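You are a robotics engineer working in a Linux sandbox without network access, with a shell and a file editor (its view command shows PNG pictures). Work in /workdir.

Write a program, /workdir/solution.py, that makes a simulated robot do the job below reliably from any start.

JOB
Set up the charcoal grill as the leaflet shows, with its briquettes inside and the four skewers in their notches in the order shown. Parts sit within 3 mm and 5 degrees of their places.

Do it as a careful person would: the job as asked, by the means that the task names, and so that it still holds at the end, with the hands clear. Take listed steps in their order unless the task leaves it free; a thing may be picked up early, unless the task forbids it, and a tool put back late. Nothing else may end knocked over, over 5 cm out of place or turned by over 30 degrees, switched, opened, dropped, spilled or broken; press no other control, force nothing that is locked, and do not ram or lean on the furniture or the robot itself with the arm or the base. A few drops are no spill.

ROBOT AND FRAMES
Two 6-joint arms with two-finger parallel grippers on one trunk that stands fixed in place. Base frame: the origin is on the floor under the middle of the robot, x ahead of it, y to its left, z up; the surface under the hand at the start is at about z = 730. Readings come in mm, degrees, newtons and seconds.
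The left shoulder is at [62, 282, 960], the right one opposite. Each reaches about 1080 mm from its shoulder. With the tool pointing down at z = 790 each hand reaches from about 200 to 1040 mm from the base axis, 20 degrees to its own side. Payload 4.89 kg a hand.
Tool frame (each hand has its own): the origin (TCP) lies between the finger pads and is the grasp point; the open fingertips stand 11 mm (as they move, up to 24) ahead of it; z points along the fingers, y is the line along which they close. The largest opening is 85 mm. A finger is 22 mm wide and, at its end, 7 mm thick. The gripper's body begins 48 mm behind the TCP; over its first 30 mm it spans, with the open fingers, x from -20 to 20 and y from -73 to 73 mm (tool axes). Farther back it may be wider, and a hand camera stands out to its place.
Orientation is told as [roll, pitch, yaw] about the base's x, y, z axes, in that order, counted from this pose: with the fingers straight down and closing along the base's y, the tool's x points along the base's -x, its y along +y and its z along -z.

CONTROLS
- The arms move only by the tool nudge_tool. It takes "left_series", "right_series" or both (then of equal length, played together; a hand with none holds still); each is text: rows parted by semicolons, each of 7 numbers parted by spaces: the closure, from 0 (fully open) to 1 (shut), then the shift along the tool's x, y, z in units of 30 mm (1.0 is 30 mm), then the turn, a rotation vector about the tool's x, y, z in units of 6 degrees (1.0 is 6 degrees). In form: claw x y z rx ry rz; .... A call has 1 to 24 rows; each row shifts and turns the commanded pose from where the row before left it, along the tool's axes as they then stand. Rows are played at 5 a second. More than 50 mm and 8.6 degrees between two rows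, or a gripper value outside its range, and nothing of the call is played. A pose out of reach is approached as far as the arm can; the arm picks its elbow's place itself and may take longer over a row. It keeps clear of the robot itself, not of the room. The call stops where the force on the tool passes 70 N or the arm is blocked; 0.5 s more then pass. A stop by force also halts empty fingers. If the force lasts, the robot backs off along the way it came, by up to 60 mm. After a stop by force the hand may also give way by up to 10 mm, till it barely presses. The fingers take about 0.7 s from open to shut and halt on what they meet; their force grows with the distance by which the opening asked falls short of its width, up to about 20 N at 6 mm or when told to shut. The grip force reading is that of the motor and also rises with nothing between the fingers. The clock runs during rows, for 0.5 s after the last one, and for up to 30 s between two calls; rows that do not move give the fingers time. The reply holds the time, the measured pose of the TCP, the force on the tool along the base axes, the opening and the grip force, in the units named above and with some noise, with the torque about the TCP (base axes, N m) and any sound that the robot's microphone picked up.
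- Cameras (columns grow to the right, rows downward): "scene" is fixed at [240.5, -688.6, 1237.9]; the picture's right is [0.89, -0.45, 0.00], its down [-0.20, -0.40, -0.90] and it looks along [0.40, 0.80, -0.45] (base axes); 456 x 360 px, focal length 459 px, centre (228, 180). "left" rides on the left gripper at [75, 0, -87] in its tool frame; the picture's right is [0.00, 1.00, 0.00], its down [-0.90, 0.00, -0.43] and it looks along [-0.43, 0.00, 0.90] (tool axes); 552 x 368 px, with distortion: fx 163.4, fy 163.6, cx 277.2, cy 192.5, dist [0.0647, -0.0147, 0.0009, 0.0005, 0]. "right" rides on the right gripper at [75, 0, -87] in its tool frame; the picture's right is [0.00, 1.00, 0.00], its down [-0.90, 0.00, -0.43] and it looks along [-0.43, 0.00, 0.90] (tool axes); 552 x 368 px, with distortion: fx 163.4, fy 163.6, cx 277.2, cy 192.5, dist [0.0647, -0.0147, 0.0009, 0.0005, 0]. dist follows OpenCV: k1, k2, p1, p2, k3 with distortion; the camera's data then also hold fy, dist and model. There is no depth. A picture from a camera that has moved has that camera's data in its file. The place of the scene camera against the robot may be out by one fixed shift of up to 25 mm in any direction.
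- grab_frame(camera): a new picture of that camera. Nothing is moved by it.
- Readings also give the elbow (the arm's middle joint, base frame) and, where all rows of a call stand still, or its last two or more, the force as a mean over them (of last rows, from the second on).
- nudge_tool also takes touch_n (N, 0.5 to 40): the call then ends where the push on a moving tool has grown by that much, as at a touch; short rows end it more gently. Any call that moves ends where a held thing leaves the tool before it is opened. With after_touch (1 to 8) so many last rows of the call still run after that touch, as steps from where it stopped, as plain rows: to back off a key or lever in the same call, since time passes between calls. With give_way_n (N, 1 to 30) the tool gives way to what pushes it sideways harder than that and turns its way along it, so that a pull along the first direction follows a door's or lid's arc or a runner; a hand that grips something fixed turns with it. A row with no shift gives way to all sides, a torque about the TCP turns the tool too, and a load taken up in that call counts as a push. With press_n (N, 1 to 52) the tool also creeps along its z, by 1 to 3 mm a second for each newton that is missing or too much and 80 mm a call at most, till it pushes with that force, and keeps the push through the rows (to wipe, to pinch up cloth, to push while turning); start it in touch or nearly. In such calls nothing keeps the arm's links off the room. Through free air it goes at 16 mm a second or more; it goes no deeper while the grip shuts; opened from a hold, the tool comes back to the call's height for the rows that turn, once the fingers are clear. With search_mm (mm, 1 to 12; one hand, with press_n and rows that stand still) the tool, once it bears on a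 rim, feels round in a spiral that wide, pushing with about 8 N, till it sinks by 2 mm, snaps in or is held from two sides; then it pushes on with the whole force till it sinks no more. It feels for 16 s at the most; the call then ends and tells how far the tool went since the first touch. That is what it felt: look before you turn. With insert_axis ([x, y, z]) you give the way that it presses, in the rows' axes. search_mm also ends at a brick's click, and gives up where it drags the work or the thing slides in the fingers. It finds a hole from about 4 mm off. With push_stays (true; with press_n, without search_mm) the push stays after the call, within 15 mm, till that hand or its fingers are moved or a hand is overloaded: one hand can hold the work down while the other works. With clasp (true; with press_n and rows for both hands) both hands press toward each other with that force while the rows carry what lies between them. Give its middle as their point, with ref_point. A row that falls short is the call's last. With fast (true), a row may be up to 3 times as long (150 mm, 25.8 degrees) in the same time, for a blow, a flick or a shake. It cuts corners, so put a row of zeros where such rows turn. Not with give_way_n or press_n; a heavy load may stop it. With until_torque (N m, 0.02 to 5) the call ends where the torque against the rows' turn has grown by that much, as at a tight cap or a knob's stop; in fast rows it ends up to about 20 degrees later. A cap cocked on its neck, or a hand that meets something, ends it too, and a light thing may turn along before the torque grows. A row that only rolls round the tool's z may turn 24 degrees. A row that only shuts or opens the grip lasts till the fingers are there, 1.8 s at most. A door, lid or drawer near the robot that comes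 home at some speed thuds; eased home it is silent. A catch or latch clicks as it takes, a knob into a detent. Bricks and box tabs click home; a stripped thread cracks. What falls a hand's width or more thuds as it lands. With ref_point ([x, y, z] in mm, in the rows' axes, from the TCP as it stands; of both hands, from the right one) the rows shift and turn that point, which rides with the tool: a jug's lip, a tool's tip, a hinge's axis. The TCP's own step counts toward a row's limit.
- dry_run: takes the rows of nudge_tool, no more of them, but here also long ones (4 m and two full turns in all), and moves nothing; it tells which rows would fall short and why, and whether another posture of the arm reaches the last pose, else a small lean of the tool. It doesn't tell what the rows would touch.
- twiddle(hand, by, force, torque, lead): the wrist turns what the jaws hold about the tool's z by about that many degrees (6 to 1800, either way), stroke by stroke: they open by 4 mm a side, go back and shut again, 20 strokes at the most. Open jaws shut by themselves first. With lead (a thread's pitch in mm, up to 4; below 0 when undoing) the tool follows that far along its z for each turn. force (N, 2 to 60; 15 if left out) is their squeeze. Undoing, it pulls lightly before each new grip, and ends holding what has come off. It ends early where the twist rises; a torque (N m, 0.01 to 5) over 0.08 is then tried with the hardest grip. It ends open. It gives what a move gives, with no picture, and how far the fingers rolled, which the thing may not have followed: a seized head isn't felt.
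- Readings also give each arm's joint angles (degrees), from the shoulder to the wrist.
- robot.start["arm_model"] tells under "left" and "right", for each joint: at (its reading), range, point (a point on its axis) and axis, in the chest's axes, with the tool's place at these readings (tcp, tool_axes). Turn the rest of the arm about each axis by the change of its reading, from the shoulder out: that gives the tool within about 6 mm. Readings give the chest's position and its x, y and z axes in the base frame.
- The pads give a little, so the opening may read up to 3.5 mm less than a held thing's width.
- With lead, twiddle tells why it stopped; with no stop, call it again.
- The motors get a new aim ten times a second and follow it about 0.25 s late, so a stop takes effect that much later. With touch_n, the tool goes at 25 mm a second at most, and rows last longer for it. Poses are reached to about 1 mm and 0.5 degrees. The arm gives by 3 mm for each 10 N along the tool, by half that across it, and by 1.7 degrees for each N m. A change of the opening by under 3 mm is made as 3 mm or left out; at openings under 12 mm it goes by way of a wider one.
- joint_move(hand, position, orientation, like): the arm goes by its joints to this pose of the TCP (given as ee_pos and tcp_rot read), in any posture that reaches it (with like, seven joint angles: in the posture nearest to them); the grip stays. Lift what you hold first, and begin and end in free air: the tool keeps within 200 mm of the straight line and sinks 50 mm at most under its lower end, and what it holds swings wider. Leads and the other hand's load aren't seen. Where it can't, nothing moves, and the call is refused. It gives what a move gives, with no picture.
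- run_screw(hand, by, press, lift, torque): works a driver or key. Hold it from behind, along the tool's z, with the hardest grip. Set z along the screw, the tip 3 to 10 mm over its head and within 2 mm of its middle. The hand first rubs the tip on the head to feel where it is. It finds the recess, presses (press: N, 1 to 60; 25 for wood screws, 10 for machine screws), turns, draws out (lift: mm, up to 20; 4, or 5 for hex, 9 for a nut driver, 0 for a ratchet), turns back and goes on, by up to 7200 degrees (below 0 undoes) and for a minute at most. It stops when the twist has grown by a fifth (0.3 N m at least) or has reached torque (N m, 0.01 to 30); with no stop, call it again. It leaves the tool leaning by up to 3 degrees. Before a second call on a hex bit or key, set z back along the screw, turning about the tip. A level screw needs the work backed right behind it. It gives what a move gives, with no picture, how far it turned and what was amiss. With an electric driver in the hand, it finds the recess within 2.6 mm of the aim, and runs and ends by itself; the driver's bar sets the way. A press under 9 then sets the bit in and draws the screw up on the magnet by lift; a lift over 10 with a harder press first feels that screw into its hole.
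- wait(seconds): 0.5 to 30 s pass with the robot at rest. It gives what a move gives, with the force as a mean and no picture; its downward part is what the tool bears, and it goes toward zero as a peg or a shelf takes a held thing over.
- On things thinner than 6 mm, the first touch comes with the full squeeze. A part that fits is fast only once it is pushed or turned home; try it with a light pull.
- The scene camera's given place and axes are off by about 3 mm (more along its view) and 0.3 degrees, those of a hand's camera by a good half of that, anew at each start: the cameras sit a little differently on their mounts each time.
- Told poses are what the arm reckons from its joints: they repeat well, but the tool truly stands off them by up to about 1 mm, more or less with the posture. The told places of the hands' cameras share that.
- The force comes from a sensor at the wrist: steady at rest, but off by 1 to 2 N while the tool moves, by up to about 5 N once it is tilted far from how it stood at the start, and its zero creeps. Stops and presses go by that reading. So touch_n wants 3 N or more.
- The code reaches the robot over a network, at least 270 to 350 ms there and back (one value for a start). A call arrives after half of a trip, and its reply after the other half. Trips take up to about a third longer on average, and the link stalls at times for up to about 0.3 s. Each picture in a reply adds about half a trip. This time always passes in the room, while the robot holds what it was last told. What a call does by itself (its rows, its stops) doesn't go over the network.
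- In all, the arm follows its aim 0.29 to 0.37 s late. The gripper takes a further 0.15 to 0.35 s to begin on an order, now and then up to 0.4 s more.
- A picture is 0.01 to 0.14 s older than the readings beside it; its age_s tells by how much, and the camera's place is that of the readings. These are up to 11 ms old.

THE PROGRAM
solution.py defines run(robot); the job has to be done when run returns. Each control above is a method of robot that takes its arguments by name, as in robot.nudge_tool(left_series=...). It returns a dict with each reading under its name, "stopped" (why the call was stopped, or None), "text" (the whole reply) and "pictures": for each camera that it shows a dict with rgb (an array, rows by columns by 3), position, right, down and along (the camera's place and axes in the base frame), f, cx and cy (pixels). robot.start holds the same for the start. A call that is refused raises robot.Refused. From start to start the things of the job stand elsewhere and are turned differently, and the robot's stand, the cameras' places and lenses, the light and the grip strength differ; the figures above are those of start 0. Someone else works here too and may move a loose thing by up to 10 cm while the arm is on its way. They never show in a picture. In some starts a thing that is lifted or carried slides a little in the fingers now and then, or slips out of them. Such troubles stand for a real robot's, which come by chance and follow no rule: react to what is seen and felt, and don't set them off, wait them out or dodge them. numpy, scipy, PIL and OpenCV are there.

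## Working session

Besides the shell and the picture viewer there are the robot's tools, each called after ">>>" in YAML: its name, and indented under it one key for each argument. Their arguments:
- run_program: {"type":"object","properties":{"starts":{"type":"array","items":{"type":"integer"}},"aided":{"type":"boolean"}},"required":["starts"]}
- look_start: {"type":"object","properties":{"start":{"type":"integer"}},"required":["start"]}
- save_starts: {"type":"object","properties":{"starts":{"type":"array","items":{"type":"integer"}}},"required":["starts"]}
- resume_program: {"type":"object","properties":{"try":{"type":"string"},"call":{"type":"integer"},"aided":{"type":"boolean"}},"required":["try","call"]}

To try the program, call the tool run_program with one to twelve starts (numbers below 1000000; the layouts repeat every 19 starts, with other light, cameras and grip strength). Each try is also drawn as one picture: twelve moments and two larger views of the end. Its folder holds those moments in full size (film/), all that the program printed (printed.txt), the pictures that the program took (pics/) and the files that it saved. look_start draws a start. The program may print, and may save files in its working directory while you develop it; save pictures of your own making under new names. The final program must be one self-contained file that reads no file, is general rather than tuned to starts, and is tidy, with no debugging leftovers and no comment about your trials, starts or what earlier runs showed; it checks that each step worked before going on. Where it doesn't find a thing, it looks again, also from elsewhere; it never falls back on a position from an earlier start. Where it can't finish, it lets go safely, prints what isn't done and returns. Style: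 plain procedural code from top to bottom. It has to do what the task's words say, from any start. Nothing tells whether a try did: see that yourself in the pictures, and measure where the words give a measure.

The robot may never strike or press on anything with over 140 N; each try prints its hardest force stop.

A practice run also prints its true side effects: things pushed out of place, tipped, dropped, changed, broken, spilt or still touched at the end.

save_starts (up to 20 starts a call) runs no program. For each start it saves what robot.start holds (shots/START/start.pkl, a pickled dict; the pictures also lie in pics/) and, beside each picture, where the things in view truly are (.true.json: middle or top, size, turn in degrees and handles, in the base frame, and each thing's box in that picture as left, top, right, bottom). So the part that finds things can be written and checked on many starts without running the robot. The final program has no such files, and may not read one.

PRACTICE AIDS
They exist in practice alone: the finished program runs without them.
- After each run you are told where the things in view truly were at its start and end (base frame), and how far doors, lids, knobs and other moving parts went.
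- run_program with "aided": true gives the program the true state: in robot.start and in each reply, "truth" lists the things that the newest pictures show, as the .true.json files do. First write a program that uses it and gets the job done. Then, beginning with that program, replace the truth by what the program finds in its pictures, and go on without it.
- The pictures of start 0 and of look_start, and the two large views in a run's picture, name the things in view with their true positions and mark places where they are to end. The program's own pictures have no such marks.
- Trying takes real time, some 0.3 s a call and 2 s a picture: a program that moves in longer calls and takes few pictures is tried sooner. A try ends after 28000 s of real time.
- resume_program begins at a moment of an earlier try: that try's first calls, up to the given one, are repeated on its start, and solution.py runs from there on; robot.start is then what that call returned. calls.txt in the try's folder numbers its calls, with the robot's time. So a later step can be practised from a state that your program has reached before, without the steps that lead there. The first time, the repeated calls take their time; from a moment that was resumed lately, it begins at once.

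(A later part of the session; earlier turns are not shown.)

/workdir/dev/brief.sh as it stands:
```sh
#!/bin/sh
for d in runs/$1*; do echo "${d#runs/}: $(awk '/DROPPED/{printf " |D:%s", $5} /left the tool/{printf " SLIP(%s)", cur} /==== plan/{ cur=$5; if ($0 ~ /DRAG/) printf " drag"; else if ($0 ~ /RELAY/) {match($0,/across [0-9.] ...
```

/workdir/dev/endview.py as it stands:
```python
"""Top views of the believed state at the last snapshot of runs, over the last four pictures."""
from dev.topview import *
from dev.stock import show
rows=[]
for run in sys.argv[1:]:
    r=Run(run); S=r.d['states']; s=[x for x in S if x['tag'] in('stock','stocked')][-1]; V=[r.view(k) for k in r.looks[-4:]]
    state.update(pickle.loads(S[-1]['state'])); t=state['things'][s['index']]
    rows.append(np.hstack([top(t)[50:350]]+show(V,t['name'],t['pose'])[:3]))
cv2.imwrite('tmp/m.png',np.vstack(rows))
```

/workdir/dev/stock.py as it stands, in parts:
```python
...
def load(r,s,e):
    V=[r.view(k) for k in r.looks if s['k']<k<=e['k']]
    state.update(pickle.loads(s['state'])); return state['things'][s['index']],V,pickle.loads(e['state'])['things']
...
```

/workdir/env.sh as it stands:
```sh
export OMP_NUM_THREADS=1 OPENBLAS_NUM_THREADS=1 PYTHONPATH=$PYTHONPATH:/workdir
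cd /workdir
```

>>> run_program:
  starts: [500,501,502,503,504,505,506,507,508,509,510,511]
  aided: true

```text
start 500: the program ran to its end; ended at 1913 s after 715 calls; force stops 0; side effects: none; picture: runs/023_start500/film.png
truly, at the start (base frame, mm): grill base middle [683.0, 177.0, 781.0], turned -90.0 degrees; ash pan middle [556.0, 410.0, 739.0], turned -85.0 degrees; fire grate middle [663.0, 407.0, 740.0], turned -96.0 degrees; charcoal briquette middle [576.0, 90.0, 742.0], turned 158.0 degrees; charcoal briquette middle [541.0, 264.0, 742.0], turned -171.0 degrees; charcoal briquette middle [876.0, 471.0, 742.0], turned -110.0 degrees; charcoal briquette middle [649.0, 578.0, 742.0], turned -52.0 degrees; charcoal briquette middle [754.0, 543.0, 742.0], turned 0.0 degrees; long clay wall middle [861.0, 171.0, 773.0], turned -70.0 degrees; short clay wall middle [803.0, 213.0, 773.0], turned -70.0 degrees; long clay wall middle [898.0, 185.0, 773.0], turned -70.0 degrees; short clay wall middle [844.0, 101.0, 773.0], turned -70.0 degrees; notched rail middle [775.0, -87.0, 739.0], turned -88.0 degrees; notched rail middle [870.0, -144.0, 739.0], turned 63.0 degrees; tomato skewer middle [624.0, -176.0, 758.0], turned -79.0 degrees; shallot skewer middle [600.0, -54.0, 758.0], turned -79.0 degrees
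truly, at the end (base frame, mm): grill base middle [683.0, 177.0, 781.0], turned -90.0 degrees; ash pan middle [684.0, 177.0, 759.0], turned -90.0 degrees; fire grate middle [683.0, 177.0, 772.0], turned -90.0 degrees; charcoal briquette middle [683.0, 114.0, 784.0], turned 90.0 degrees; charcoal briquette middle [683.0, 241.0, 784.0], turned -90.0 degrees; charcoal briquette middle [683.0, 209.0, 784.0], turned -90.0 degrees; charcoal briquette middle [683.0, 178.0, 784.0], turned -90.0 degrees; charcoal briquette middle [683.0, 145.0, 784.0], turned -90.0 degrees; long clay wall middle [733.0, 177.0, 785.0], turned -91.0 degrees; short clay wall middle [682.0, 278.0, 785.0], turned 0.0 degrees; long clay wall middle [633.0, 177.0, 785.0], turned -90.0 degrees; short clay wall middle [682.0, 77.0, 785.0], turned 0.0 degrees; notched rail middle [733.0, 177.0, 829.0], turned -90.0 degrees; notched rail middle [632.0, 177.0, 829.0], turned 90.0 degrees; tomato skewer middle [683.0, 243.0, 829.0], turned 90.0 degrees; shallot skewer middle [683.0, 199.0, 829.0], turned -90.0 degrees

start 501: the program ran to its end; ended at 1064 s after 482 calls; force stops 0; side effects: none; picture: runs/023_start501/film.png
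truly, at the start (base frame, mm): grill base middle [573.0, 115.0, 781.0], turned -121.0 degrees; ash pan middle [547.0, 395.0, 739.0], turned 82.0 degrees; fire grate middle [666.0, 347.0, 740.0], turned -90.0 degrees; charcoal briquette middle [824.0, 368.0, 742.0], turned 60.0 degrees; charcoal briquette middle [827.0, 471.0, 742.0], turned -98.0 degrees; charcoal briquette middle [864.0, 266.0, 742.0], turned -33.0 degrees; charcoal briquette middle [783.0, 541.0, 742.0], turned 126.0 degrees; charcoal briquette middle [709.0, 509.0, 742.0], turned 29.0 degrees; long clay wall middle [821.0, 95.0, 773.0], turned -93.0 degrees; short clay wall middle [784.0, 157.0, 773.0], turned -93.0 degrees; long clay wall middle [861.0, 93.0, 773.0], turned -93.0 degrees; short clay wall middle [778.0, 37.0, 773.0], turned -93.0 degrees; notched rail middle [731.0, -125.0, 739.0], turned -90.0 degrees; notched rail middle [819.0, -161.0, 739.0], turned 110.0 degrees; tomato skewer middle [602.0, -232.0, 758.0], turned -98.0 degrees; shallot skewer middle [619.0, -110.0, 758.0], turned -98.0 degrees
truly, at the end (base frame, mm): grill base middle [573.0, 115.0, 781.0], turned -121.0 degrees; ash pan middle [573.0, 116.0, 759.0], turned 59.0 degrees; fire grate middle [573.0, 115.0, 772.0], turned -121.0 degrees; charcoal briquette middle [606.0, 169.0, 784.0], turned 59.0 degrees; charcoal briquette middle [590.0, 143.0, 784.0], turned -121.0 degrees; charcoal briquette middle [541.0, 61.0, 784.0], turned -121.0 degrees; charcoal briquette middle [573.0, 115.0, 784.0], turned 59.0 degrees; charcoal briquette middle [557.0, 89.0, 784.0], turned 59.0 degrees; long clay wall middle [617.0, 89.0, 785.0], turned -121.0 degrees; short clay wall middle [625.0, 201.0, 785.0], turned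 -31.0 degrees; long clay wall middle [531.0, 142.0, 785.0], turned -121.0 degrees; short clay wall middle [520.0, 29.0, 785.0], turned -31.0 degrees; notched rail middle [616.0, 90.0, 829.0], turned -121.0 degrees; notched rail middle [531.0, 142.0, 829.0], turned 59.0 degrees; tomato skewer middle [608.0, 171.0, 829.0], turned -121.0 degrees; shallot skewer middle [585.0, 134.0, 829.0], turned -121.0 degrees

start 502: the program ran to its end; ended at 1073 s after 454 calls; force stops 0; side effects: none; picture: runs/023_start502/film.png
truly, at the start (base frame, mm): grill base middle [516.0, 102.0, 781.0], turned -85.0 degrees; ash pan middle [383.0, 406.0, 739.0], turned -82.0 degrees; fire grate middle [496.0, 344.0, 740.0], turned -90.0 degrees; charcoal briquette middle [390.0, 115.0, 742.0], turned -70.0 degrees; charcoal briquette middle [770.0, 450.0, 742.0], turned 46.0 degrees; charcoal briquette middle [549.0, 494.0, 742.0], turned 36.0 degrees; charcoal briquette middle [629.0, 473.0, 742.0], turned -134.0 degrees; charcoal briquette middle [586.0, 308.0, 742.0], turned 147.0 degrees; long clay wall middle [708.0, 109.0, 773.0], turned -72.0 degrees; short clay wall middle [652.0, 155.0, 773.0], turned -72.0 degrees; long clay wall middle [746.0, 122.0, 773.0], turned -72.0 degrees; short clay wall middle [688.0, 40.0, 773.0], turned -72.0 degrees; notched rail middle [596.0, -183.0, 739.0], turned -78.0 degrees; notched rail middle [700.0, -182.0, 739.0], turned 104.0 degrees; tomato skewer middle [423.0, -208.0, 758.0], turned -87.0 degrees; shallot skewer middle [416.0, -84.0, 758.0], turned -87.0 degrees
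truly, at the end (base frame, mm): grill base middle [516.0, 102.0, 781.0], turned -85.0 degrees; ash pan middle [517.0, 102.0, 759.0], turned -85.0 degrees; fire grate middle [516.0, 102.0, 772.0], turned -85.0 degrees; charcoal briquette middle [522.0, 38.0, 784.0], turned -85.0 degrees; charcoal briquette middle [514.0, 133.0, 784.0], turned 95.0 degrees; charcoal briquette middle [517.0, 101.0, 784.0], turned -85.0 degrees; charcoal briquette middle [510.0, 164.0, 784.0], turned -85.0 degrees; charcoal briquette middle [519.0, 70.0, 784.0], turned 95.0 degrees; long clay wall middle [466.0, 98.0, 785.0], turned -85.0 degrees; short clay wall middle [507.0, 202.0, 785.0], turned 5.0 degrees; long clay wall middle [566.0, 107.0, 785.0], turned -85.0 degrees; short clay wall middle [524.0, 2.0, 785.0], turned 5.0 degrees; notched rail middle [467.0, 97.0, 829.0], turned -85.0 degrees; notched rail middle [566.0, 106.0, 829.0], turned 95.0 degrees; tomato skewer middle [511.0, 168.0, 829.0], turned -85.0 degrees; shallot skewer middle [514.0, 124.0, 829.0], turned 96.0 degrees

start 503: the program ran to its end; ended at 1810 s after 704 calls; force stops 0; side effects: none; picture: runs/023_start503/film.png
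truly, at the start (base frame, mm): grill base middle [514.0, 174.0, 781.0], turned -94.0 degrees; ash pan middle [453.0, 400.0, 739.0], turned 94.0 degrees; fire grate middle [573.0, 402.0, 740.0], turned -91.0 degrees; charcoal briquette middle [705.0, 314.0, 742.0], turned -135.0 degrees; charcoal briquette middle [845.0, 415.0, 742.0], turned -122.0 degrees; charcoal briquette middle [656.0, 408.0, 742.0], turned -147.0 degrees; charcoal briquette middle [733.0, 458.0, 742.0], turned 170.0 degrees; charcoal briquette middle [729.0, 573.0, 742.0], turned -114.0 degrees; long clay wall middle [707.0, 136.0, 773.0], turned -82.0 degrees; short clay wall middle [658.0, 190.0, 773.0], turned -82.0 degrees; long clay wall middle [746.0, 142.0, 773.0], turned -82.0 degrees; short clay wall middle [676.0, 71.0, 773.0], turned -82.0 degrees; notched rail middle [738.0, -167.0, 739.0], turned -100.0 degrees; notched rail middle [675.0, -175.0, 739.0], turned 93.0 degrees; tomato skewer middle [487.0, -171.0, 758.0], turned -105.0 degrees; shallot skewer middle [519.0, -51.0, 758.0], turned -105.0 degrees
truly, at the end (base frame, mm): grill base middle [514.0, 174.0, 781.0], turned -94.0 degrees; ash pan middle [515.0, 174.0, 759.0], turned 86.0 degrees; fire grate middle [514.0, 174.0, 772.0], turned -94.0 degrees; charcoal briquette middle [518.0, 238.0, 784.0], turned -94.0 degrees; charcoal briquette middle [514.0, 175.0, 784.0], turned -94.0 degrees; charcoal briquette middle [517.0, 206.0, 784.0], turned -94.0 degrees; charcoal briquette middle [510.0, 112.0, 784.0], turned 86.0 degrees; charcoal briquette middle [513.0, 144.0, 784.0], turned -94.0 degrees; long clay wall middle [564.0, 172.0, 785.0], turned -94.0 degrees; short clay wall middle [521.0, 274.0, 785.0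], turned -4.0 degrees; long clay wall middle [464.0, 178.0, 785.0], turned -94.0 degrees; short clay wall middle [507.0, 74.0, 785.0], turned -4.0 degrees; notched rail middle [464.0, 178.0, 829.0], turned -94.0 degrees; notched rail middle [565.0, 171.0, 829.0], turned 86.0 degrees; tomato skewer middle [518.0, 241.0, 829.0], turned -94.0 degrees; shallot skewer middle [516.0, 197.0, 829.0], turned 86.0 degrees

start 504: the program ran to its end; ended at 1250 s after 540 calls; force stops 0; side effects: none; picture: runs/023_start504/film.png
truly, at the start (base frame, mm): grill base middle [618.0, 103.0, 781.0], turned -91.0 degrees; ash pan middle [511.0, 380.0, 739.0], turned 105.0 degrees; fire grate middle [696.0, 342.0, 740.0], turned -127.0 degrees; charcoal briquette middle [840.0, 431.0, 742.0], turned 142.0 degrees; charcoal briquette middle [893.0, 55.0, 742.0], turned 70.0 degrees; charcoal briquette middle [744.0, 535.0, 742.0], turned -134.0 degrees; charcoal briquette middle [620.0, 527.0, 742.0], turned -148.0 degrees; charcoal briquette middle [843.0, 346.0, 742.0], turned -102.0 degrees; long clay wall middle [777.0, 94.0, 773.0], turned -92.0 degrees; short clay wall middle [739.0, 155.0, 773.0], turned -92.0 degrees; long clay wall middle [817.0, 92.0, 773.0], turned -92.0 degrees; short clay wall middle [735.0, 35.0, 773.0], turned -92.0 degrees; notched rail middle [726.0, -190.0, 739.0], turned -109.0 degrees; notched rail middle [822.0, -217.0, 739.0], turned -102.0 degrees; tomato skewer middle [548.0, -194.0, 758.0], turned -86.0 degrees; shallot skewer middle [539.0, -70.0, 758.0], turned -86.0 degrees
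truly, at the end (base frame, mm): grill base middle [618.0, 103.0, 781.0], turned -91.0 degrees; ash pan middle [619.0, 103.0, 759.0], turned 89.0 degrees; fire grate middle [618.0, 103.0, 772.0], turned -91.0 degrees; charcoal briquette middle [617.0, 71.0, 784.0], turned 89.0 degrees; charcoal briquette middle [618.0, 103.0, 784.0], turned 88.0 degrees; charcoal briquette middle [619.0, 135.0, 784.0], turned -92.0 degrees; charcoal briquette middle [616.0, 40.0, 784.0], turned 88.0 degrees; charcoal briquette middle [619.0, 166.0, 784.0], turned -92.0 degrees; long clay wall middle [668.0, 101.0, 785.0], turned -91.0 degrees; short clay wall middle [617.0, 2.0, 785.0], turned 179.0 degrees; long clay wall middle [568.0, 103.0, 785.0], turned -91.0 degrees; short clay wall middle [620.0, 202.0, 785.0], turned -1.0 degrees; notched rail middle [668.0, 102.0, 829.0], turned -91.0 degrees; notched rail middle [568.0, 104.0, 829.0], turned -91.0 degrees; tomato skewer middle [620.0, 169.0, 829.0], turned 88.0 degrees; shallot skewer middle [620.0, 126.0, 829.0], turned -91.0 degrees

start 505: the program ran to its end; ended at 1211 s after 525 calls; force stops 0; side effects: none; picture: runs/023_start505/film.png
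truly, at the start (base frame, mm): grill base middle [522.0, 157.0, 781.0], turned -95.0 degrees; ash pan middle [434.0, 374.0, 739.0], turned 33.0 degrees; fire grate middle [578.0, 381.0, 740.0], turned -90.0 degrees; charcoal briquette middle [689.0, 484.0, 742.0], turned -6.0 degrees; charcoal briquette middle [705.0, 368.0, 742.0], turned -50.0 degrees; charcoal briquette middle [485.0, 524.0, 742.0], turned -155.0 degrees; charcoal briquette middle [621.0, 592.0, 742.0], turned 165.0 degrees; charcoal briquette middle [791.0, 495.0, 742.0], turned -136.0 degrees; long clay wall middle [675.0, 160.0, 773.0], turned -90.0 degrees; short clay wall middle [635.0, 220.0, 773.0], turned -90.0 degrees; long clay wall middle [715.0, 160.0, 773.0], turned -90.0 degrees; short clay wall middle [635.0, 100.0, 773.0], turned -90.0 degrees; notched rail middle [616.0, -117.0, 739.0], turned -86.0 degrees; notched rail middle [693.0, -75.0, 739.0], turned -75.0 degrees; tomato skewer middle [497.0, -156.0, 758.0], turned -89.0 degrees; shallot skewer middle [494.0, -32.0, 758.0], turned -89.0 degrees
truly, at the end (base frame, mm): grill base middle [522.0, 157.0, 781.0], turned -95.0 degrees; ash pan middle [522.0, 157.0, 759.0], turned 85.0 degrees; fire grate middle [522.0, 158.0, 772.0], turned -94.0 degrees; charcoal briquette middle [520.0, 126.0, 784.0], turned -95.0 degrees; charcoal briquette middle [517.0, 95.0, 784.0], turned -94.0 degrees; charcoal briquette middle [522.0, 156.0, 784.0], turned 86.0 degrees; charcoal briquette middle [525.0, 188.0, 784.0], turned 86.0 degrees; charcoal briquette middle [528.0, 221.0, 784.0], turned -95.0 degrees; long clay wall middle [573.0, 154.0, 785.0], turned -95.0 degrees; short clay wall middle [514.0, 57.0, 785.0], turned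 175.0 degrees; long clay wall middle [473.0, 161.0, 785.0], turned -95.0 degrees; short clay wall middle [530.0, 257.0, 785.0], turned -5.0 degrees; notched rail middle [572.0, 153.0, 829.0], turned -95.0 degrees; notched rail middle [473.0, 161.0, 829.0], turned -95.0 degrees; tomato skewer middle [528.0, 223.0, 829.0], turned -95.0 degrees; shallot skewer middle [525.0, 179.0, 829.0], turned -95.0 degrees

start 506: the program ran to its end; ended at 1165 s after 504 calls; force stops 0; side effects: none; picture: runs/023_start506/film.png
truly, at the start (base frame, mm): grill base middle [528.0, 200.0, 781.0], turned -93.0 degrees; ash pan middle [411.0, 433.0, 739.0], turned -78.0 degrees; fire grate middle [654.0, 440.0, 740.0], turned 1.0 degrees; charcoal briquette middle [419.0, 281.0, 742.0], turned 7.0 degrees; charcoal briquette middle [737.0, 544.0, 742.0], turned -78.0 degrees; charcoal briquette middle [496.0, 571.0, 742.0], turned 160.0 degrees; charcoal briquette middle [766.0, 592.0, 742.0], turned 89.0 degrees; charcoal briquette middle [594.0, 555.0, 742.0], turned -65.0 degrees; long clay wall middle [675.0, 210.0, 773.0], turned -90.0 degrees; short clay wall middle [635.0, 270.0, 773.0], turned -90.0 degrees; long clay wall middle [715.0, 210.0, 773.0], turned -90.0 degrees; short clay wall middle [635.0, 150.0, 773.0], turned -90.0 degrees; notched rail middle [803.0, 61.0, 739.0], turned 88.0 degrees; notched rail middle [723.0, -36.0, 739.0], turned -85.0 degrees; tomato skewer middle [589.0, -130.0, 758.0], turned -93.0 degrees; shallot skewer middle [596.0, -6.0, 758.0], turned -93.0 degrees
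truly, at the end (base frame, mm): grill base middle [528.0, 200.0, 781.0], turned -93.0 degrees; ash pan middle [529.0, 200.0, 759.0], turned -93.0 degrees; fire grate middle [528.0, 200.0, 772.0], turned -93.0 degrees; charcoal briquette middle [530.0, 263.0, 784.0], turned 87.0 degrees; charcoal briquette middle [528.0, 201.0, 784.0], turned -93.0 degrees; charcoal briquette middle [525.0, 136.0, 784.0], turned 87.0 degrees; charcoal briquette middle [526.0, 169.0, 784.0], turned 87.0 degrees; charcoal briquette middle [529.0, 232.0, 784.0], turned -93.0 degrees; long clay wall middle [578.0, 198.0, 785.0], turned -93.0 degrees; short clay wall middle [523.0, 100.0, 785.0], turned 177.0 degrees; long clay wall middle [478.0, 202.0, 785.0], turned -93.0 degrees; short clay wall middle [532.0, 300.0, 785.0], turned -3.0 degrees; notched rail middle [478.0, 203.0, 829.0], turned 87.0 degrees; notched rail middle [578.0, 198.0, 829.0], turned -93.0 degrees; tomato skewer middle [532.0, 266.0, 829.0], turned -93.0 degrees; shallot skewer middle [529.0, 222.0, 829.0], turned -93.0 degrees

start 507: the program ran to its end; ended at 1381 s after 576 calls; force stops 0; side effects: none; picture: runs/023_start507/film.png
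truly, at the start (base frame, mm): grill base middle [613.0, 122.0, 781.0], turned -91.0 degrees; ash pan middle [541.0, 299.0, 739.0], turned -177.0 degrees; fire grate middle [659.0, 463.0, 740.0], turned 175.0 degrees; charcoal briquette middle [496.0, 208.0, 742.0], turned -81.0 degrees; charcoal briquette middle [883.0, 511.0, 742.0], turned 119.0 degrees; charcoal briquette middle [755.0, 316.0, 742.0], turned 59.0 degrees; charcoal briquette middle [884.0, 321.0, 742.0], turned 164.0 degrees; charcoal briquette middle [678.0, 302.0, 742.0], turned -120.0 degrees; long clay wall middle [805.0, 95.0, 773.0], turned -87.0 degrees; short clay wall middle [761.0, 152.0, 773.0], turned -87.0 degrees; long clay wall middle [845.0, 97.0, 773.0], turned -87.0 degrees; short clay wall middle [769.0, 32.0, 773.0], turned -87.0 degrees; notched rail middle [742.0, -183.0, 739.0], turned -87.0 degrees; notched rail middle [816.0, -227.0, 739.0], turned -98.0 degrees; tomato skewer middle [563.0, -192.0, 758.0], turned -96.0 degrees; shallot skewer middle [577.0, -68.0, 758.0], turned -96.0 degrees
truly, at the end (base frame, mm): grill base middle [613.0, 122.0, 781.0], turned -91.0 degrees; ash pan middle [614.0, 123.0, 759.0], turned 89.0 degrees; fire grate middle [613.0, 122.0, 772.0], turned 89.0 degrees; charcoal briquette middle [612.0, 90.0, 784.0], turned -91.0 degrees; charcoal briquette middle [613.0, 121.0, 784.0], turned 89.0 degrees; charcoal briquette middle [614.0, 153.0, 784.0], turned 89.0 degrees; charcoal briquette middle [611.0, 59.0, 784.0], turned 89.0 degrees; charcoal briquette middle [614.0, 184.0, 784.0], turned -90.0 degrees; long clay wall middle [563.0, 123.0, 785.0], turned -91.0 degrees; short clay wall middle [613.0, 221.0, 785.0], turned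 0.0 degrees; long clay wall middle [663.0, 121.0, 785.0], turned -91.0 degrees; short clay wall middle [611.0, 22.0, 785.0], turned -1.0 degrees; notched rail middle [663.0, 121.0, 829.0], turned -91.0 degrees; notched rail middle [563.0, 122.0, 829.0], turned -91.0 degrees; tomato skewer middle [613.0, 188.0, 829.0], turned -91.0 degrees; shallot skewer middle [615.0, 144.0, 829.0], turned 89.0 degrees

start 508: the program ran to its end; ended at 1543 s after 669 calls; force stops 0; side effects: none; picture: runs/023_start508/film.png
truly, at the start (base frame, mm): grill base middle [501.0, 163.0, 781.0], turned -93.0 degrees; ash pan middle [401.0, 444.0, 739.0], turned -100.0 degrees; fire grate middle [565.0, 399.0, 740.0], turned -89.0 degrees; charcoal briquette middle [758.0, 188.0, 742.0], turned 143.0 degrees; charcoal briquette middle [665.0, 457.0, 742.0], turned 15.0 degrees; charcoal briquette middle [553.0, 539.0, 742.0], turned 164.0 degrees; charcoal briquette middle [710.0, 355.0, 742.0], turned 152.0 degrees; charcoal briquette middle [737.0, 478.0, 742.0], turned -117.0 degrees; long clay wall middle [656.0, 171.0, 773.0], turned -91.0 degrees; short clay wall middle [617.0, 232.0, 773.0], turned -91.0 degrees; long clay wall middle [696.0, 171.0, 773.0], turned -91.0 degrees; short clay wall middle [616.0, 112.0, 773.0], turned -91.0 degrees; notched rail middle [632.0, -137.0, 739.0], turned -89.0 degrees; notched rail middle [729.0, -113.0, 739.0], turned -72.0 degrees; tomato skewer middle [475.0, -170.0, 758.0], turned -69.0 degrees; shallot skewer middle [430.0, -55.0, 758.0], turned -69.0 degrees
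truly, at the end (base frame, mm): grill base middle [501.0, 163.0, 781.0], turned -93.0 degrees; ash pan middle [501.0, 163.0, 759.0], turned -94.0 degrees; fire grate middle [501.0, 163.0, 772.0], turned -93.0 degrees; charcoal briquette middle [496.0, 100.0, 784.0], turned 86.0 degrees; charcoal briquette middle [501.0, 162.0, 784.0], turned -93.0 degrees; charcoal briquette middle [502.0, 193.0, 784.0], turned 87.0 degrees; charcoal briquette middle [499.0, 131.0, 784.0], turned 86.0 degrees; charcoal briquette middle [504.0, 226.0, 784.0], turned -93.0 degrees; long clay wall middle [551.0, 158.0, 785.0], turned -93.0 degrees; short clay wall middle [496.0, 63.0, 785.0], turned 177.0 degrees; long clay wall middle [451.0, 167.0, 785.0], turned -93.0 degrees; short clay wall middle [507.0, 263.0, 785.0], turned -4.0 degrees; notched rail middle [451.0, 165.0, 829.0], turned -94.0 degrees; notched rail middle [551.0, 160.0, 829.0], turned -94.0 degrees; tomato skewer middle [505.0, 228.0, 829.0], turned -94.0 degrees; shallot skewer middle [502.0, 184.0, 829.0], turned -94.0 degrees

start 509: the program ran to its end; ended at 1214 s after 526 calls; force stops 0; side effects: none; picture: runs/023_start509/film.png
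truly, at the start (base frame, mm): grill base middle [586.0, 317.0, 781.0], turned -87.0 degrees; ash pan middle [545.0, 554.0, 739.0], turned -77.0 degrees; fire grate middle [697.0, 542.0, 740.0], turned -102.0 degrees; charcoal briquette middle [801.0, 496.0, 742.0], turned 86.0 degrees; charcoal briquette middle [725.0, 723.0, 742.0], turned 133.0 degrees; charcoal briquette middle [868.0, 538.0, 742.0], turned -12.0 degrees; charcoal briquette middle [594.0, 719.0, 742.0], turned -61.0 degrees; charcoal briquette middle [900.0, 700.0, 742.0], turned 167.0 degrees; long clay wall middle [761.0, 287.0, 773.0], turned -94.0 degrees; short clay wall middle [725.0, 349.0, 773.0], turned -94.0 degrees; long clay wall middle [801.0, 284.0, 773.0], turned -94.0 degrees; short clay wall middle [717.0, 230.0, 773.0], turned -94.0 degrees; notched rail middle [846.0, -5.0, 739.0], turned 168.0 degrees; notched rail middle [869.0, 176.0, 739.0], turned 93.0 degrees; tomato skewer middle [573.0, 23.0, 758.0], turned -93.0 degrees; shallot skewer middle [580.0, 147.0, 758.0], turned -93.0 degrees
truly, at the end (base frame, mm): grill base middle [586.0, 317.0, 781.0], turned -87.0 degrees; ash pan middle [587.0, 317.0, 759.0], turned -87.0 degrees; fire grate middle [585.0, 317.0, 772.0], turned -87.0 degrees; charcoal briquette middle [583.0, 379.0, 784.0], turned 93.0 degrees; charcoal briquette middle [587.0, 286.0, 784.0], turned 92.0 degrees; charcoal briquette middle [588.0, 255.0, 784.0], turned -88.0 degrees; charcoal briquette middle [584.0, 349.0, 784.0], turned -88.0 degrees; charcoal briquette middle [585.0, 316.0, 784.0], turned 93.0 degrees; long clay wall middle [636.0, 319.0, 785.0], turned -87.0 degrees; short clay wall middle [589.0, 218.0, 785.0], turned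 -178.0 degrees; long clay wall middle [536.0, 315.0, 785.0], turned -88.0 degrees; short clay wall middle [580.0, 417.0, 785.0], turned 2.0 degrees; notched rail middle [536.0, 315.0, 829.0], turned -88.0 degrees; notched rail middle [636.0, 319.0, 829.0], turned 92.0 degrees; tomato skewer middle [583.0, 383.0, 829.0], turned -87.0 degrees; shallot skewer middle [585.0, 339.0, 829.0], turned 93.0 degrees

start 510: the program ran to its end; ended at 1427 s after 553 calls; force stops 0; side effects: none; picture: runs/023_start510/film.png
truly, at the start (base frame, mm): grill base middle [669.0, 100.0, 781.0], turned -89.0 degrees; ash pan middle [610.0, 321.0, 739.0], turned 103.0 degrees; fire grate middle [741.0, 364.0, 740.0], turned -88.0 degrees; charcoal briquette middle [827.0, 403.0, 742.0], turned -47.0 degrees; charcoal briquette middle [897.0, 318.0, 742.0], turned -173.0 degrees; charcoal briquette middle [624.0, 495.0, 742.0], turned 134.0 degrees; charcoal briquette middle [930.0, 504.0, 742.0], turned 91.0 degrees; charcoal briquette middle [829.0, 480.0, 742.0], turned -78.0 degrees; long clay wall middle [831.0, 95.0, 773.0], turned -94.0 degrees; short clay wall middle [795.0, 158.0, 773.0], turned -94.0 degrees; long clay wall middle [871.0, 92.0, 773.0], turned -94.0 degrees; short clay wall middle [787.0, 38.0, 773.0], turned -94.0 degrees; notched rail middle [777.0, -193.0, 739.0], turned -89.0 degrees; notched rail middle [958.0, -159.0, 739.0], turned -74.0 degrees; tomato skewer middle [641.0, -227.0, 758.0], turned -73.0 degrees; shallot skewer middle [604.0, -108.0, 758.0], turned -73.0 degrees
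truly, at the end (base frame, mm): grill base middle [669.0, 100.0, 781.0], turned -89.0 degrees; ash pan middle [670.0, 99.0, 759.0], turned 91.0 degrees; fire grate middle [669.0, 100.0, 772.0], turned -89.0 degrees; charcoal briquette middle [670.0, 68.0, 784.0], turned -89.0 degrees; charcoal briquette middle [671.0, 37.0, 784.0], turned 91.0 degrees; charcoal briquette middle [670.0, 99.0, 784.0], turned 91.0 degrees; charcoal briquette middle [669.0, 129.0, 784.0], turned 91.0 degrees; charcoal briquette middle [668.0, 162.0, 784.0], turned -89.0 degrees; long clay wall middle [720.0, 100.0, 785.0], turned -89.0 degrees; short clay wall middle [667.0, 199.0, 785.0], turned 1.0 degrees; long clay wall middle [619.0, 98.0, 785.0], turned -89.0 degrees; short clay wall middle [672.0, -1.0, 785.0], turned -179.0 degrees; notched rail middle [720.0, 101.0, 829.0], turned -89.0 degrees; notched rail middle [619.0, 99.0, 829.0], turned -89.0 degrees; tomato skewer middle [668.0, 165.0, 829.0], turned -89.0 degrees; shallot skewer middle [670.0, 122.0, 829.0], turned -89.0 degrees
Stopped: the pepper cannot be reached. Not in place: pepper.

start 511: the program ran to its end; ended at 1074 s after 473 calls; force stops 0; side effects: none; picture: runs/023_start511/film.png
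truly, at the start (base frame, mm): grill base middle [670.0, 107.0, 781.0], turned -89.0 degrees; ash pan middle [597.0, 405.0, 739.0], turned 75.0 degrees; fire grate middle [803.0, 499.0, 740.0], turned 151.0 degrees; charcoal briquette middle [710.0, 341.0, 742.0], turned -71.0 degrees; charcoal briquette middle [817.0, 326.0, 742.0], turned -126.0 degrees; charcoal briquette middle [700.0, 265.0, 742.0], turned -108.0 degrees; charcoal briquette middle [886.0, 350.0, 742.0], turned -174.0 degrees; charcoal briquette middle [916.0, 168.0, 742.0], turned -176.0 degrees; long clay wall middle [825.0, 110.0, 773.0], turned -90.0 degrees; short clay wall middle [785.0, 170.0, 773.0], turned -90.0 degrees; long clay wall middle [865.0, 110.0, 773.0], turned -90.0 degrees; short clay wall middle [785.0, 50.0, 773.0], turned -90.0 degrees; notched rail middle [785.0, -145.0, 739.0], turned -90.0 degrees; notched rail middle [852.0, -174.0, 739.0], turned -84.0 degrees; tomato skewer middle [671.0, -193.0, 758.0], turned -92.0 degrees; shallot skewer middle [675.0, -69.0, 758.0], turned -92.0 degrees
truly, at the end (base frame, mm): grill base middle [670.0, 107.0, 781.0], turned -89.0 degrees; ash pan middle [669.0, 108.0, 759.0], turned 91.0 degrees; fire grate middle [670.0, 107.0, 772.0], turned 91.0 degrees; charcoal briquette middle [669.0, 138.0, 784.0], turned -88.0 degrees; charcoal briquette middle [670.0, 108.0, 784.0], turned -88.0 degrees; charcoal briquette middle [668.0, 170.0, 784.0], turned -88.0 degrees; charcoal briquette middle [670.0, 75.0, 784.0], turned 92.0 degrees; charcoal briquette middle [671.0, 45.0, 784.0], turned 91.0 degrees; long clay wall middle [720.0, 109.0, 785.0], turned -89.0 degrees; short clay wall middle [673.0, 7.0, 785.0], turned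 -179.0 degrees; long clay wall middle [619.0, 106.0, 785.0], turned -88.0 degrees; short clay wall middle [667.0, 207.0, 785.0], turned 1.0 degrees; notched rail middle [720.0, 108.0, 829.0], turned -89.0 degrees; notched rail middle [620.0, 106.0, 829.0], turned -89.0 degrees; tomato skewer middle [668.0, 173.0, 829.0], turned -88.0 degrees; shallot skewer middle [669.0, 128.0, 829.0], turned 91.0 degrees
```

```bash
cd /workdir && . ./env.sh && sh dev/brief.sh 023 | cut -c1-260; tail -2 solution.py | cut -c1-150
```

```text
023_start500:  r27 |D:tomato pf(tomato) |D:garlic SLIP(garlic) SLIP(garlic) |D:pepper drag drag pf(pepper) pf(pepper) pf(pepper) pf(pepper) pf(pepper) SLIP(pepper)
023_start501:  pf(grate) r27 |D:tomato |D:shallot
023_start502:  |D:tomato |D:shallot |D:pepper
023_start503:  pf(briquette) |D:tomato |D:shallot drag drag |D:garlic SLIP(garlic) SLIP(garlic) SLIP(garlic) SLIP(garlic) |D:pepper drag SLIP(pepper)
023_start504:  SLIP(briquette) r27 r27 |D:tomato |D:shallot
023_start505:  r27 |D:shallot |D:garlic |D:pepper
023_start506:  SLIP(rail) |D:tomato |D:garlic |D:pepper
023_start507:  pf(grate) SLIP(briquette) |D:tomato |D:shallot SLIP(garlic) pf(garlic) SLIP(garlic) |D:pepper SLIP(pepper)
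023_start508:  r27 SLIP(briquette) SLIP(short) blk(long) |D:tomato |D:shallot |D:garlic |D:pepper
023_start509:  r27 pf(briquette) |D:shallot |D:pepper
023_start510:  pf(briquette) |D:tomato |D:shallot |D:pepper drag drag TROUBLE
023_start511:  |D:tomato |D:shallot SLIP(garlic) |D:garlic
    _pk.dump(dict(start=_pack(robot.start), log=_LOG, held=_HELD, states=_STATES), open('log.pkl', 'wb')); open('log.txt', 'w').write('\n'.join(_TXT) 
_INJECT = ([['tomato','shallot','garlic','pepper']], {n: 0.8 for n in SKEWERS})
```

```bash
cd /workdir && . ./env.sh && for s in 507 511 503 500; do echo "== $s"; awk '/==== plan garlic/{f=1} /==== plan pepper/{f=0} f' runs/023_start$s/log.txt | grep "plan\|HELD\|left the tool\|LOCATED garlic\|DROPPED\|insert ->\|pick_up\|TOUCH" | sed 's/stopped in row \([0-9]*\).*the held thing left.*/SLIP row \1/; s/^\[\([0-9]*\) [0-9]*s\] */\1 /' | cut -c1-140; done
```

```text
== 507
466 ==== plan garlic [555.7 -254.1 757.9 -0. -0.1 -7.2] right across 26 tilts 0 1 to [-22. 0. -90.] 2.5
476 call right {} [556.2, -253.7, 774.5] F [-0.1, -0.2, 0.3] w 23.1 SLIP row 4
489 LOCATED garlic 1.04 [555.8 -253.6 758. 0. -0. -6.9] 
489 pick_up -> False
489 ==== plan garlic [555.8 -253.6 758. 0. -0. -6.9] right across 26 tilts 0 1 to [-22. 0. -90.] 2.1
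499 call right {} [556.3, -253.4, 773.5] F [-0.1, 0.0, 0.6] w 19.0 SLIP row 4
501 pick_up -> True
502 HELD garlic True d [0.1 0.4 0.1 -0. 0.1 0.3] w 15.6 F 4.3 nominal 
504 HELD garlic True d [0.2 0.3 0. -0. 0. 0.2] w 15.6 F 4.8 nominal 
507 HELD garlic True d [0.1 0.3 0.1 -0. 0.1 0.2] w 15.6 F 4.7 nominal 
512 insert -> in
== 511
388 ==== plan garlic [669.8 -257.1 757.3 0. 0.1 -1.9] right across 26 tilts 0 0 to [-22. 0. -90.] 2.9
399 call right {} [670.5, -256.0, 774.8] F [-0.7, -0.8, 0.9] w 15.6 SLIP row 4
402 !! DROPPED garlic row 3 [670.0, -256.0, 887.0]
415 LOCATED garlic 0.97 [669.3 -253.1 758.1 0. -0.1 -1.6] 
415 ==== plan garlic [669.3 -253.1 758.1 0. -0.1 -1.6] right across 26 tilts 0 0 to [-22. 0. -90.] 2.5
428 pick_up -> True
429 HELD garlic True d [-0.6 0.2 -0. -0. -0. -0.4] w 14.1 F 16.8 nominal 
431 HELD garlic True d [-0.9 0.2 -0.2 -0. -0. -0.4] w 14.1 F 17.2 nominal 
434 HELD garlic True d [-1. 0.2 -0.3 -0. 0. -0.4] w 14.1 F 16.6 nominal 
436 call right {'touch_n': 5} [672.7, 84.8, 845.2] F [-1.1, -0.8, 0.8] w 14.1 TOUCH 15 
439 insert -> in
== 503
452 ==== plan garlic [471.5 -231.7 756.5 -0. -0. -15.1] right across 26 tilts 0 0 to [-22. 0. -90.] 2.3
464 pick_up -> True
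465 HELD garlic True d [0.1 0.3 0.2 0. 0. -0. ] w 16.5 F 5.4 nominal 
466 !! DROPPED garlic row 9 [510.8, 126.9, 888.3]
478 LOCATED garlic 0.89 [506.3 14.7 741. 0. 0. -29.8] 
489 LOCATED garlic 1.05 [506.2 14.8 741. -0.7 -0. -29.8] 
489 ==== plan garlic [506.2 14.8 741. -0.7 -0. -29.8] right across 26 tilts 24 24 to [-22. -0. -90.] 6.0
498 call right {} [512.3, 11.3, 779.6] F [1.8, 1.1, 0.1] w 20.0 SLIP row 4
510 LOCATED garlic 1.07 [506. 14.6 741.1 0.9 0. -28.3] 
510 ==== plan garlic [506. 14.6 741.1 0.9 0. -28.3] right across 26 tilts 24 24 to [-22. 0. -90.] 5.7
519 call right {} [512.1, 10.3, 774.9] F [2.5, 1.1, 0.7] w 20.0 SLIP row 3
531 LOCATED garlic 1.07 [505.3 14.2 741. -1. -0.1 -28.8] 
531 ==== plan garlic [505.3 14.2 741. -1. -0.1 -28.8] right across 26 tilts 24 24 to [-22. 0. -90.] 6.2
540 call right {} [510.8, 10.5, 778.6] F [1.6, 0.9, 0.2] w 20.0 SLIP row 4
552 LOCATED garlic 1.06 [505. 13.8 741.1 -1.3 -0.4 -27.1] 
552 ==== plan garlic [505. 13.8 741.1 -1.3 -0.4 -27.1] right across 26 tilts 32 32 to [-22. 0. -90.] 6.6
562 call right {} [513.4, 9.6, 779.3] F [2.7, 0.7, 0.7] w 16.7 SLIP row 4
574 LOCATED garlic 1.10 [503.7 12.7 741.2 1.9 0.1 -26. ] 
574 ==== plan garlic [503.7 12.7 741.2 1.9 0.1 -26. ] right across 26 tilts 2 0 to [-22. -0. -90.] 4.5
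584 pick_up -> True
585 HELD garlic True d [-0.1 0.1 0.1 -0. 0. -0. ] w 25.5 F 15.2 nominal 
587 HELD garlic False d [-0.7 -0.6 -2.8 0. -0.7 -0.8] w 25.5 F 15.5 nominal 
590 HELD garlic False d [-0.5 0.4 -3. -0. -0.5 0.1] w 25.5 F 15.9 nominal 
592 call right {'touch_n': 5} [514.2, 152.3, 849.2] F [2.2, 0.9, 1.6] w 25.5 TOUCH 15 
595 insert -> in
== 500
429 ==== plan garlic [635.9 -238.9 757.2 -0. -0.1 11.4] right across 26 tilts 0 0 to [-22. 0. -90.] 2.4
439 !! DROPPED garlic row 4 [636.1, -238.0, 801.5]
452 LOCATED garlic 1.00 [636.7 -238. 757.9 0. 0. 11.2] 
452 ==== plan garlic [636.7 -238. 757.9 0. 0. 11.2] right across 26 tilts 0 0 to [-22. 0. -90.] 2.4
461 call right {} [636.7, -237.8, 773.5] F [-0.1, 0.1, -0.5] w 14.7 SLIP row 2
462 call right {} [636.7, -237.8, 773.5] F [-0.1, 0.1, -0.2] w 14.5 SLIP row 4
465 pick_up -> True
466 HELD garlic True d [-0.4 0.1 -0.1 -0. -0. -0. ] w 14.0 F 12.3 nominal 
468 HELD garlic True d [-0.4 -0. -0.1 -0. -0. -0.1] w 14.0 F 12.5 nominal 
471 HELD garlic True d [-0.3 -0.1 -0.1 0. -0. -0.1] w 14.0 F 12.9 nominal 
473 call right {'touch_n': 5} [683.6, 154.9, 844.3] F [0.0, 0.2, -0.3] w 14.0 TOUCH 15 
476 insert -> in
```

```bash
cd /workdir && . ./env.sh && cat > tmp/calls.py <<'E'
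import pickle,sys
d=pickle.load(open('runs/%s/log.pkl'%sys.argv[1],'rb'))
for k in range(int(sys.argv[2]),int(sys.argv[3])+1):
    m,kw,r=d['log'][k-1]
    if m=='grab_frame': print(k,'look'); continue
    key=[x for x in kw if 'series' in x][0]; h=key.split('_')[0]; rows=kw[key].split(';')
    print(k,len(rows),'ask %.1f'%(85*(1-float(rows[0].split()[0]))),r[h+'_ee_pos'],'w',r[h+'_grip_width'],'F',r[h+'_grasp_force'],r[h+'_force'],(r['stopped'] or '')[:150])
E
python tmp/calls.py 023_start507 473 479; python tmp/calls.py 023_start507 496 501; echo;  python tmp/calls.py 023_start503 494 500; echo; awk '/DROPPED pepper/{f=1} f' runs/023_start500/log.txt | grep "plan\|HELD\|left the tool\|LOCATED pepper\|DROPPED\|insert ->\|pick_up\|TOUCH\|judge1" | sed 's/stopped in row \([0-9]*\).*the held thing left.*/SLIP row \1/; s/^\[\([0-9]*\) [0-9]*s\] */\1 /' | cut -c1-150
```

```text
473 12 ask 34.0 [556.3, -253.7, 774.3] w 34.3 F 0.0 [0.0, -0.6, 0.2] 
474 4 ask 20.3 [556.3, -253.7, 774.4] w 20.4 F 0.0 [-0.2, -0.3, 0.1] 
475 4 ask 17.1 [556.3, -253.7, 774.4] w 17.3 F 0.2 [-0.3, -0.5, 0.4] 
476 4 ask 13.9 [556.2, -253.7, 774.5] w 23.1 F 0.1 [-0.1, -0.2, 0.3] stopped in row 4 (right hand): the held thing left the tool; the commanded pose is now the measured one
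477 4 ask 34.0 [556.2, -253.7, 774.5] w 34.0 F 0.0 [-0.3, -0.3, 0.0] 
478 5 ask 34.0 [556.5, -253.5, 802.6] w 34.0 F 0.1 [0.0, -0.4, 0.0] 
479 7 ask 34.0 [555.9, -253.3, 884.5] w 34.0 F 0.1 [-0.3, -0.3, 0.3] 
496 12 ask 34.0 [556.2, -253.1, 774.1] w 34.0 F 0.0 [-0.5, 0.2, 0.6] 
497 4 ask 20.3 [556.3, -253.2, 774.2] w 20.1 F 0.0 [-0.3, 0.0, 0.6] 
498 4 ask 17.1 [556.3, -253.2, 774.2] w 16.7 F 0.1 [-0.1, -0.1, 0.7] 
499 4 ask 13.9 [556.3, -253.4, 773.5] w 19.0 F 1.5 [-0.1, 0.0, 0.6] stopped in row 4 (right hand): the held thing left the tool; the commanded pose is now the measured one
500 5 ask 13.9 [556.1, -253.3, 801.8] w 15.6 F 4.8 [-0.5, -0.3, -0.2] 
501 7 ask 13.9 [555.9, -253.4, 888.4] w 15.6 F 4.3 [-0.5, -0.5, 0.0] 

494 look
495 2 ask 34.0 [512.7, 12.0, 790.7] w 34.1 F 0.1 [2.0, 0.7, 1.1] 
496 11 ask 34.0 [511.9, 11.7, 758.9] w 34.1 F 0.0 [2.1, 0.5, 1.0] 
497 4 ask 20.3 [512.1, 11.3, 760.4] w 22.9 F 8.5 [1.8, -0.2, 4.6] 
498 5 ask 20.3 [512.3, 11.3, 779.6] w 20.0 F 0.0 [1.8, 1.1, 0.1] stopped in row 4 (right hand): the held thing left the tool; the commanded pose is now the measured one
499 4 ask 34.0 [512.4, 11.3, 779.5] w 34.1 F 0.1 [2.1, 1.2, 0.0] 
500 5 ask 34.0 [512.0, 11.3, 807.6] w 34.1 F 0.1 [1.9, 0.4, 0.2] 

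495 !! DROPPED pepper row 5 [682.4, 104.3, 887.1]
509 LOCATED pepper 0.88 [658.1 20.5 738.4 0. 0. 27.9] 
520 LOCATED pepper 0.94 [658.9 20.6 738.4 -0. -0.1 27.9] 
520 ==== plan DRAG RELAY pepper [658.9 20.6 738.4 -0. -0.1 27.9] left [656.2 16.3 764.3 0. 12. -122.1] [-23.9 7.3]
525 call left {'touch_n': 5} [657.5, 16.2, 766.6] F [0.0, -0.1, 0.2] w 0.0 TOUCH 10 
537 LOCATED pepper 0.94 [647.7 23.9 738.5 0. 0.1 27.9] 
537 ==== plan DRAG RELAY pepper [647.7 23.9 738.5 0. 0.1 27.9] left [643.2 21.5 764.4 0. 12. -152.1] [-23.9 7.3]
543 call left {'touch_n': 5} [644.3, 21.3, 766.7] F [-0.4, -0.5, -0.5] w 0.0 TOUCH 10 
555 LOCATED pepper 0.91 [636.5 25.4 738.3 0.1 -0. 29.3] 
555 ==== plan pepper [636.5 25.4 738.3 0.1 -0. 29.3] left across 34 tilts 16 16 to [-66. -0. -90.] 12.7
557 judge1 pepper d [-1.6 -0.9 -0.6 -0. 0.1 -0.5] 0.78 0.57 
559 judge1 pepper d [5.3 0.6 -1.5 -0. 0.1 0.5] 0.70 0.47 
561 call left {'touch_n': 6} [634.7, 24.0, 762.9] F [-0.6, -1.7, -1.4] w 46.5 TOUCH 8 
574 LOCATED pepper 0.95 [636.5 25.2 738.4 0. -0. 29.2] 
574 pick_up -> False
574 ==== plan pepper [636.5 25.2 738.4 0. -0. 29.2] left across 34 tilts 16 16 to [-66. 0. -90.] 12.7
576 judge1 pepper d [-2.1 -0.2 0.1 0. -0. -0.2] 0.80 0.58 
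578 judge1 pepper d [5.4 0.3 -1.4 0. 0.1 0.2] 0.67 0.48 
580 call left {'touch_n': 6} [634.9, 23.8, 762.5] F [-0.7, -2.2, -2.4] w 46.5 TOUCH 8 
593 LOCATED pepper 0.92 [636.4 25.1 738.4 0.1 -0. 29.2] 
593 pick_up -> False
593 ==== plan pepper [636.4 25.1 738.4 0.1 -0. 29.2] left across 34 tilts 24 24 to [-66. 0. -90.] 12.8
595 judge1 pepper d [2.2 -0.1 -0.3 -0. 0. -0.3] 0.73 0.56 
597 judge1 pepper d [1. 0.2 -1. 0. 0.1 0.4] 0.63 0.48 
599 call left {'touch_n': 6} [632.4, 23.2, 761.2] F [0.1, -1.2, -2.4] w 46.0 TOUCH 9 
612 LOCATED pepper 0.95 [636.7 25.2 738.4 0. -0. 29.2] 
612 pick_up -> False
612 ==== plan pepper [636.7 25.2 738.4 0. -0. 29.2] left across 34 tilts 16 16 to [-66. 0. -90.] 12.8
614 judge1 pepper d [-1.9 1.7 -0.1 0. -0. -2. ] 0.75 0.56 
616 judge1 pepper d [4.5 0.3 -0.7 -0.1 0.2 -0. ] 0.64 0.47 
618 call left {'touch_n': 6} [634.2, 25.8, 766.8] F [0.3, -1.6, -1.0] w 46.5 TOUCH 7 
631 LOCATED pepper 0.92 [636.5 25.1 738.4 0. 0. 29.1] 
631 pick_up -> False
631 ==== plan pepper [636.5 25.1 738.4 0. 0. 29.1] left across 34 tilts 16 16 to [-66. 0. -90.] 12.5
633 judge1 pepper d [-1.6 -0.1 -0.4 0. -0. -0.3] 0.80 0.56 
635 judge1 pepper d [5.7 0.1 -1.1 -0. 0.2 0.3] 0.69 0.48 
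637 call left {'touch_n': 6} [635.2, 24.7, 763.0] F [-0.2, -1.5, -0.6] w 46.0 TOUCH 9 
650 LOCATED pepper 0.93 [636.6 25.2 738.4 0. 0. 29.2] 
650 pick_up -> False
650 ==== plan pepper [636.6 25.2 738.4 0. 0. 29.2] left across 34 tilts 24 24 to [-66. 0. -90.] 12.8
652 judge1 pepper d [-1.4 -0.1 -0.4 -0. 0. -0. ] 0.81 0.54 
654 judge1 pepper d [4.7 0.1 -1.2 -0. 0.1 -0.1] 0.71 0.49 
659 pick_up -> True
660 HELD pepper True d [0.2 0. 0.2 0. 0.1 -0. ] w 34.0 F 17.3 nominal 
661 call left {} [673.8, 110.3, 888.1] F [0.3, -1.2, -2.1] w 26.9 SLIP row 9
674 LOCATED pepper 0.91 [653.2 115.1 845.5 0.6 15.7 -32.2] 
674 ==== plan pepper [653.2 115.1 845.5 0.6 15.7 -32.2] left across 34 tilts 1 16 to [-66. 0. -90.] 10.8
677 judge1 pepper d [5.7 -0.7 0.3 0.1 0. -0.4] 0.63 0.32 
679 judge1 pepper d [-2.2 0. -1.9 -0.1 0. 0.2] 0.69 0.32 
691 pick_up -> True
692 HELD pepper True d [-0.3 -0.1 -0. 0. -0. 0. ] w 11.5 F 19.0 nominal 
694 HELD pepper True d [-0.1 -0.2 0. -0. -0. 0.1] w 11.5 F 18.8 nominal 
697 HELD pepper True d [-0.2 -0.1 -0.1 -0. -0.1 0.2] w 11.5 F 18.6 nominal 
699 call left {'touch_n': 5} [676.4, 111.8, 847.3] F [0.5, -1.1, -0.1] w 11.5 TOUCH 15 
702 insert -> in
703 judge1 pepper d [3. -0.8 2.2 2.9 0. 0.2] 0.65 0.29 
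```

```bash
cd /workdir && . ./env.sh && for s in 510 503; do awk '/DROPPED (pepper|shallot)/{f=1} f' runs/023_start$s/log.txt | grep "DRAG\|left the tool\|LOCATED\|DROPPED\|TROUB\|press_n" | sed 's/stopped in row \([0-9]*\).*the held thing left.*/SLIP row \1/; s/^\[\([0-9]*\) [0-9]*s\] */\1 /' | grep -v garlic| cut -c1-170; echo; done; python dev/endview.py 023_start510
```

```text
411 !! DROPPED shallot row 6 [669.1, 121.9, 889.7]
425 LOCATED shallot 0.96 [667.1 33.9 828.8 0. -0.1 1.5] ERR [0.1 -0.1 -0.2] 0.5 tilt 23/0.1
436 LOCATED shallot 1.00 [666.9 33.9 829.3 1. -0.7 1.4] ERR [-0.1 -0.1 0.3] 0.4 tilt 23/1.2
500 !! DROPPED pepper row 6 [671.3, 26.9, 887.7]
513 LOCATED pepper 0.85 [674.4 -38.4 738.3 -0. 0.1 3.6] 
513 ==== plan DRAG RELAY pepper [674.4 -38.4 738.3 -0. 0.1 3.6] left [672.1 -43. 764.2 0. 12. -116.4] [85.1 -29.2]
532 LOCATED pepper 0.88 [696.6 -42.6 738.3 0. -0.1 10.5] 
532 ==== plan DRAG RELAY pepper [696.6 -42.6 738.3 0. -0.1 10.5] left [692.7 -45.9 764.2 0. 12. -139.5] [27.2 -42. ]
553 LOCATED pepper 0.87 [699.1 -41.3 738.3 0. -0. 10.7] 
553 !! TROUBLE the pepper cannot be reached

382 !! DROPPED shallot row 2 [518.1, 73.4, 890.5]
394 LOCATED shallot 1.04 [542.3 39.1 742.2 0.8 0.1 -4.6] ERR [0.2 1.1 0.2] 0.4 tilt 22/0.8
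394 ==== plan DRAG RELAY shallot [542.3 39.1 742.2 0.8 0.1 -4.6] left [539.4 34.9 778.2 0. 12. -124.6] [-2. -24.9]
413 LOCATED shallot 0.95 [540.2 29.3 742.2 0. 0.3 -3.2] ERR [-0.8 0.3 0.2] 0.8 tilt 68/0.3
413 ==== plan DRAG RELAY shallot [540.2 29.3 742.2 0. 0.3 -3.2] left [537.4 25.1 778.3 0. 12. -123.2] [-1.4 -25. ]
430 LOCATED shallot 0.99 [539.7 20.1 742.3 -0. 0.5 -2.6] ERR [-1.3 0.1 0.3] 0.4 tilt 112/0.5
498 call right {} [512.3, 11.3, 779.6] F [1.8, 1.1, 0.1] w 20.0 SLIP row 4
519 call right {} [512.1, 10.3, 774.9] F [2.5, 1.1, 0.7] w 20.0 SLIP row 3
540 call right {} [510.8, 10.5, 778.6] F [1.6, 0.9, 0.2] w 20.0 SLIP row 4
562 call right {} [513.4, 9.6, 779.3] F [2.7, 0.7, 0.7] w 16.7 SLIP row 4
607 !! DROPPED pepper row 5 [509.0, 81.3, 892.3]
619 LOCATED pepper 0.88 [506.5 36.2 738.3 -0. -0.1 -2.2] 
619 ==== plan DRAG RELAY pepper [506.5 36.2 738.3 -0. -0.1 -2.2] left [503.8 31.9 764.2 0. 12. -122.2] [-84.4 -31.3]
638 LOCATED pepper 0.93 [487.9 24.4 738.3 -0. -0.1 -37.5] 
652 call left {} [517.0, 110.1, 888.7] F [-0.8, -0.1, 1.2] w 28.4 SLIP row 2
665 LOCATED pepper 0.89 [513.9 109.5 830.4 -3.5 -8.2 63.9] 
```

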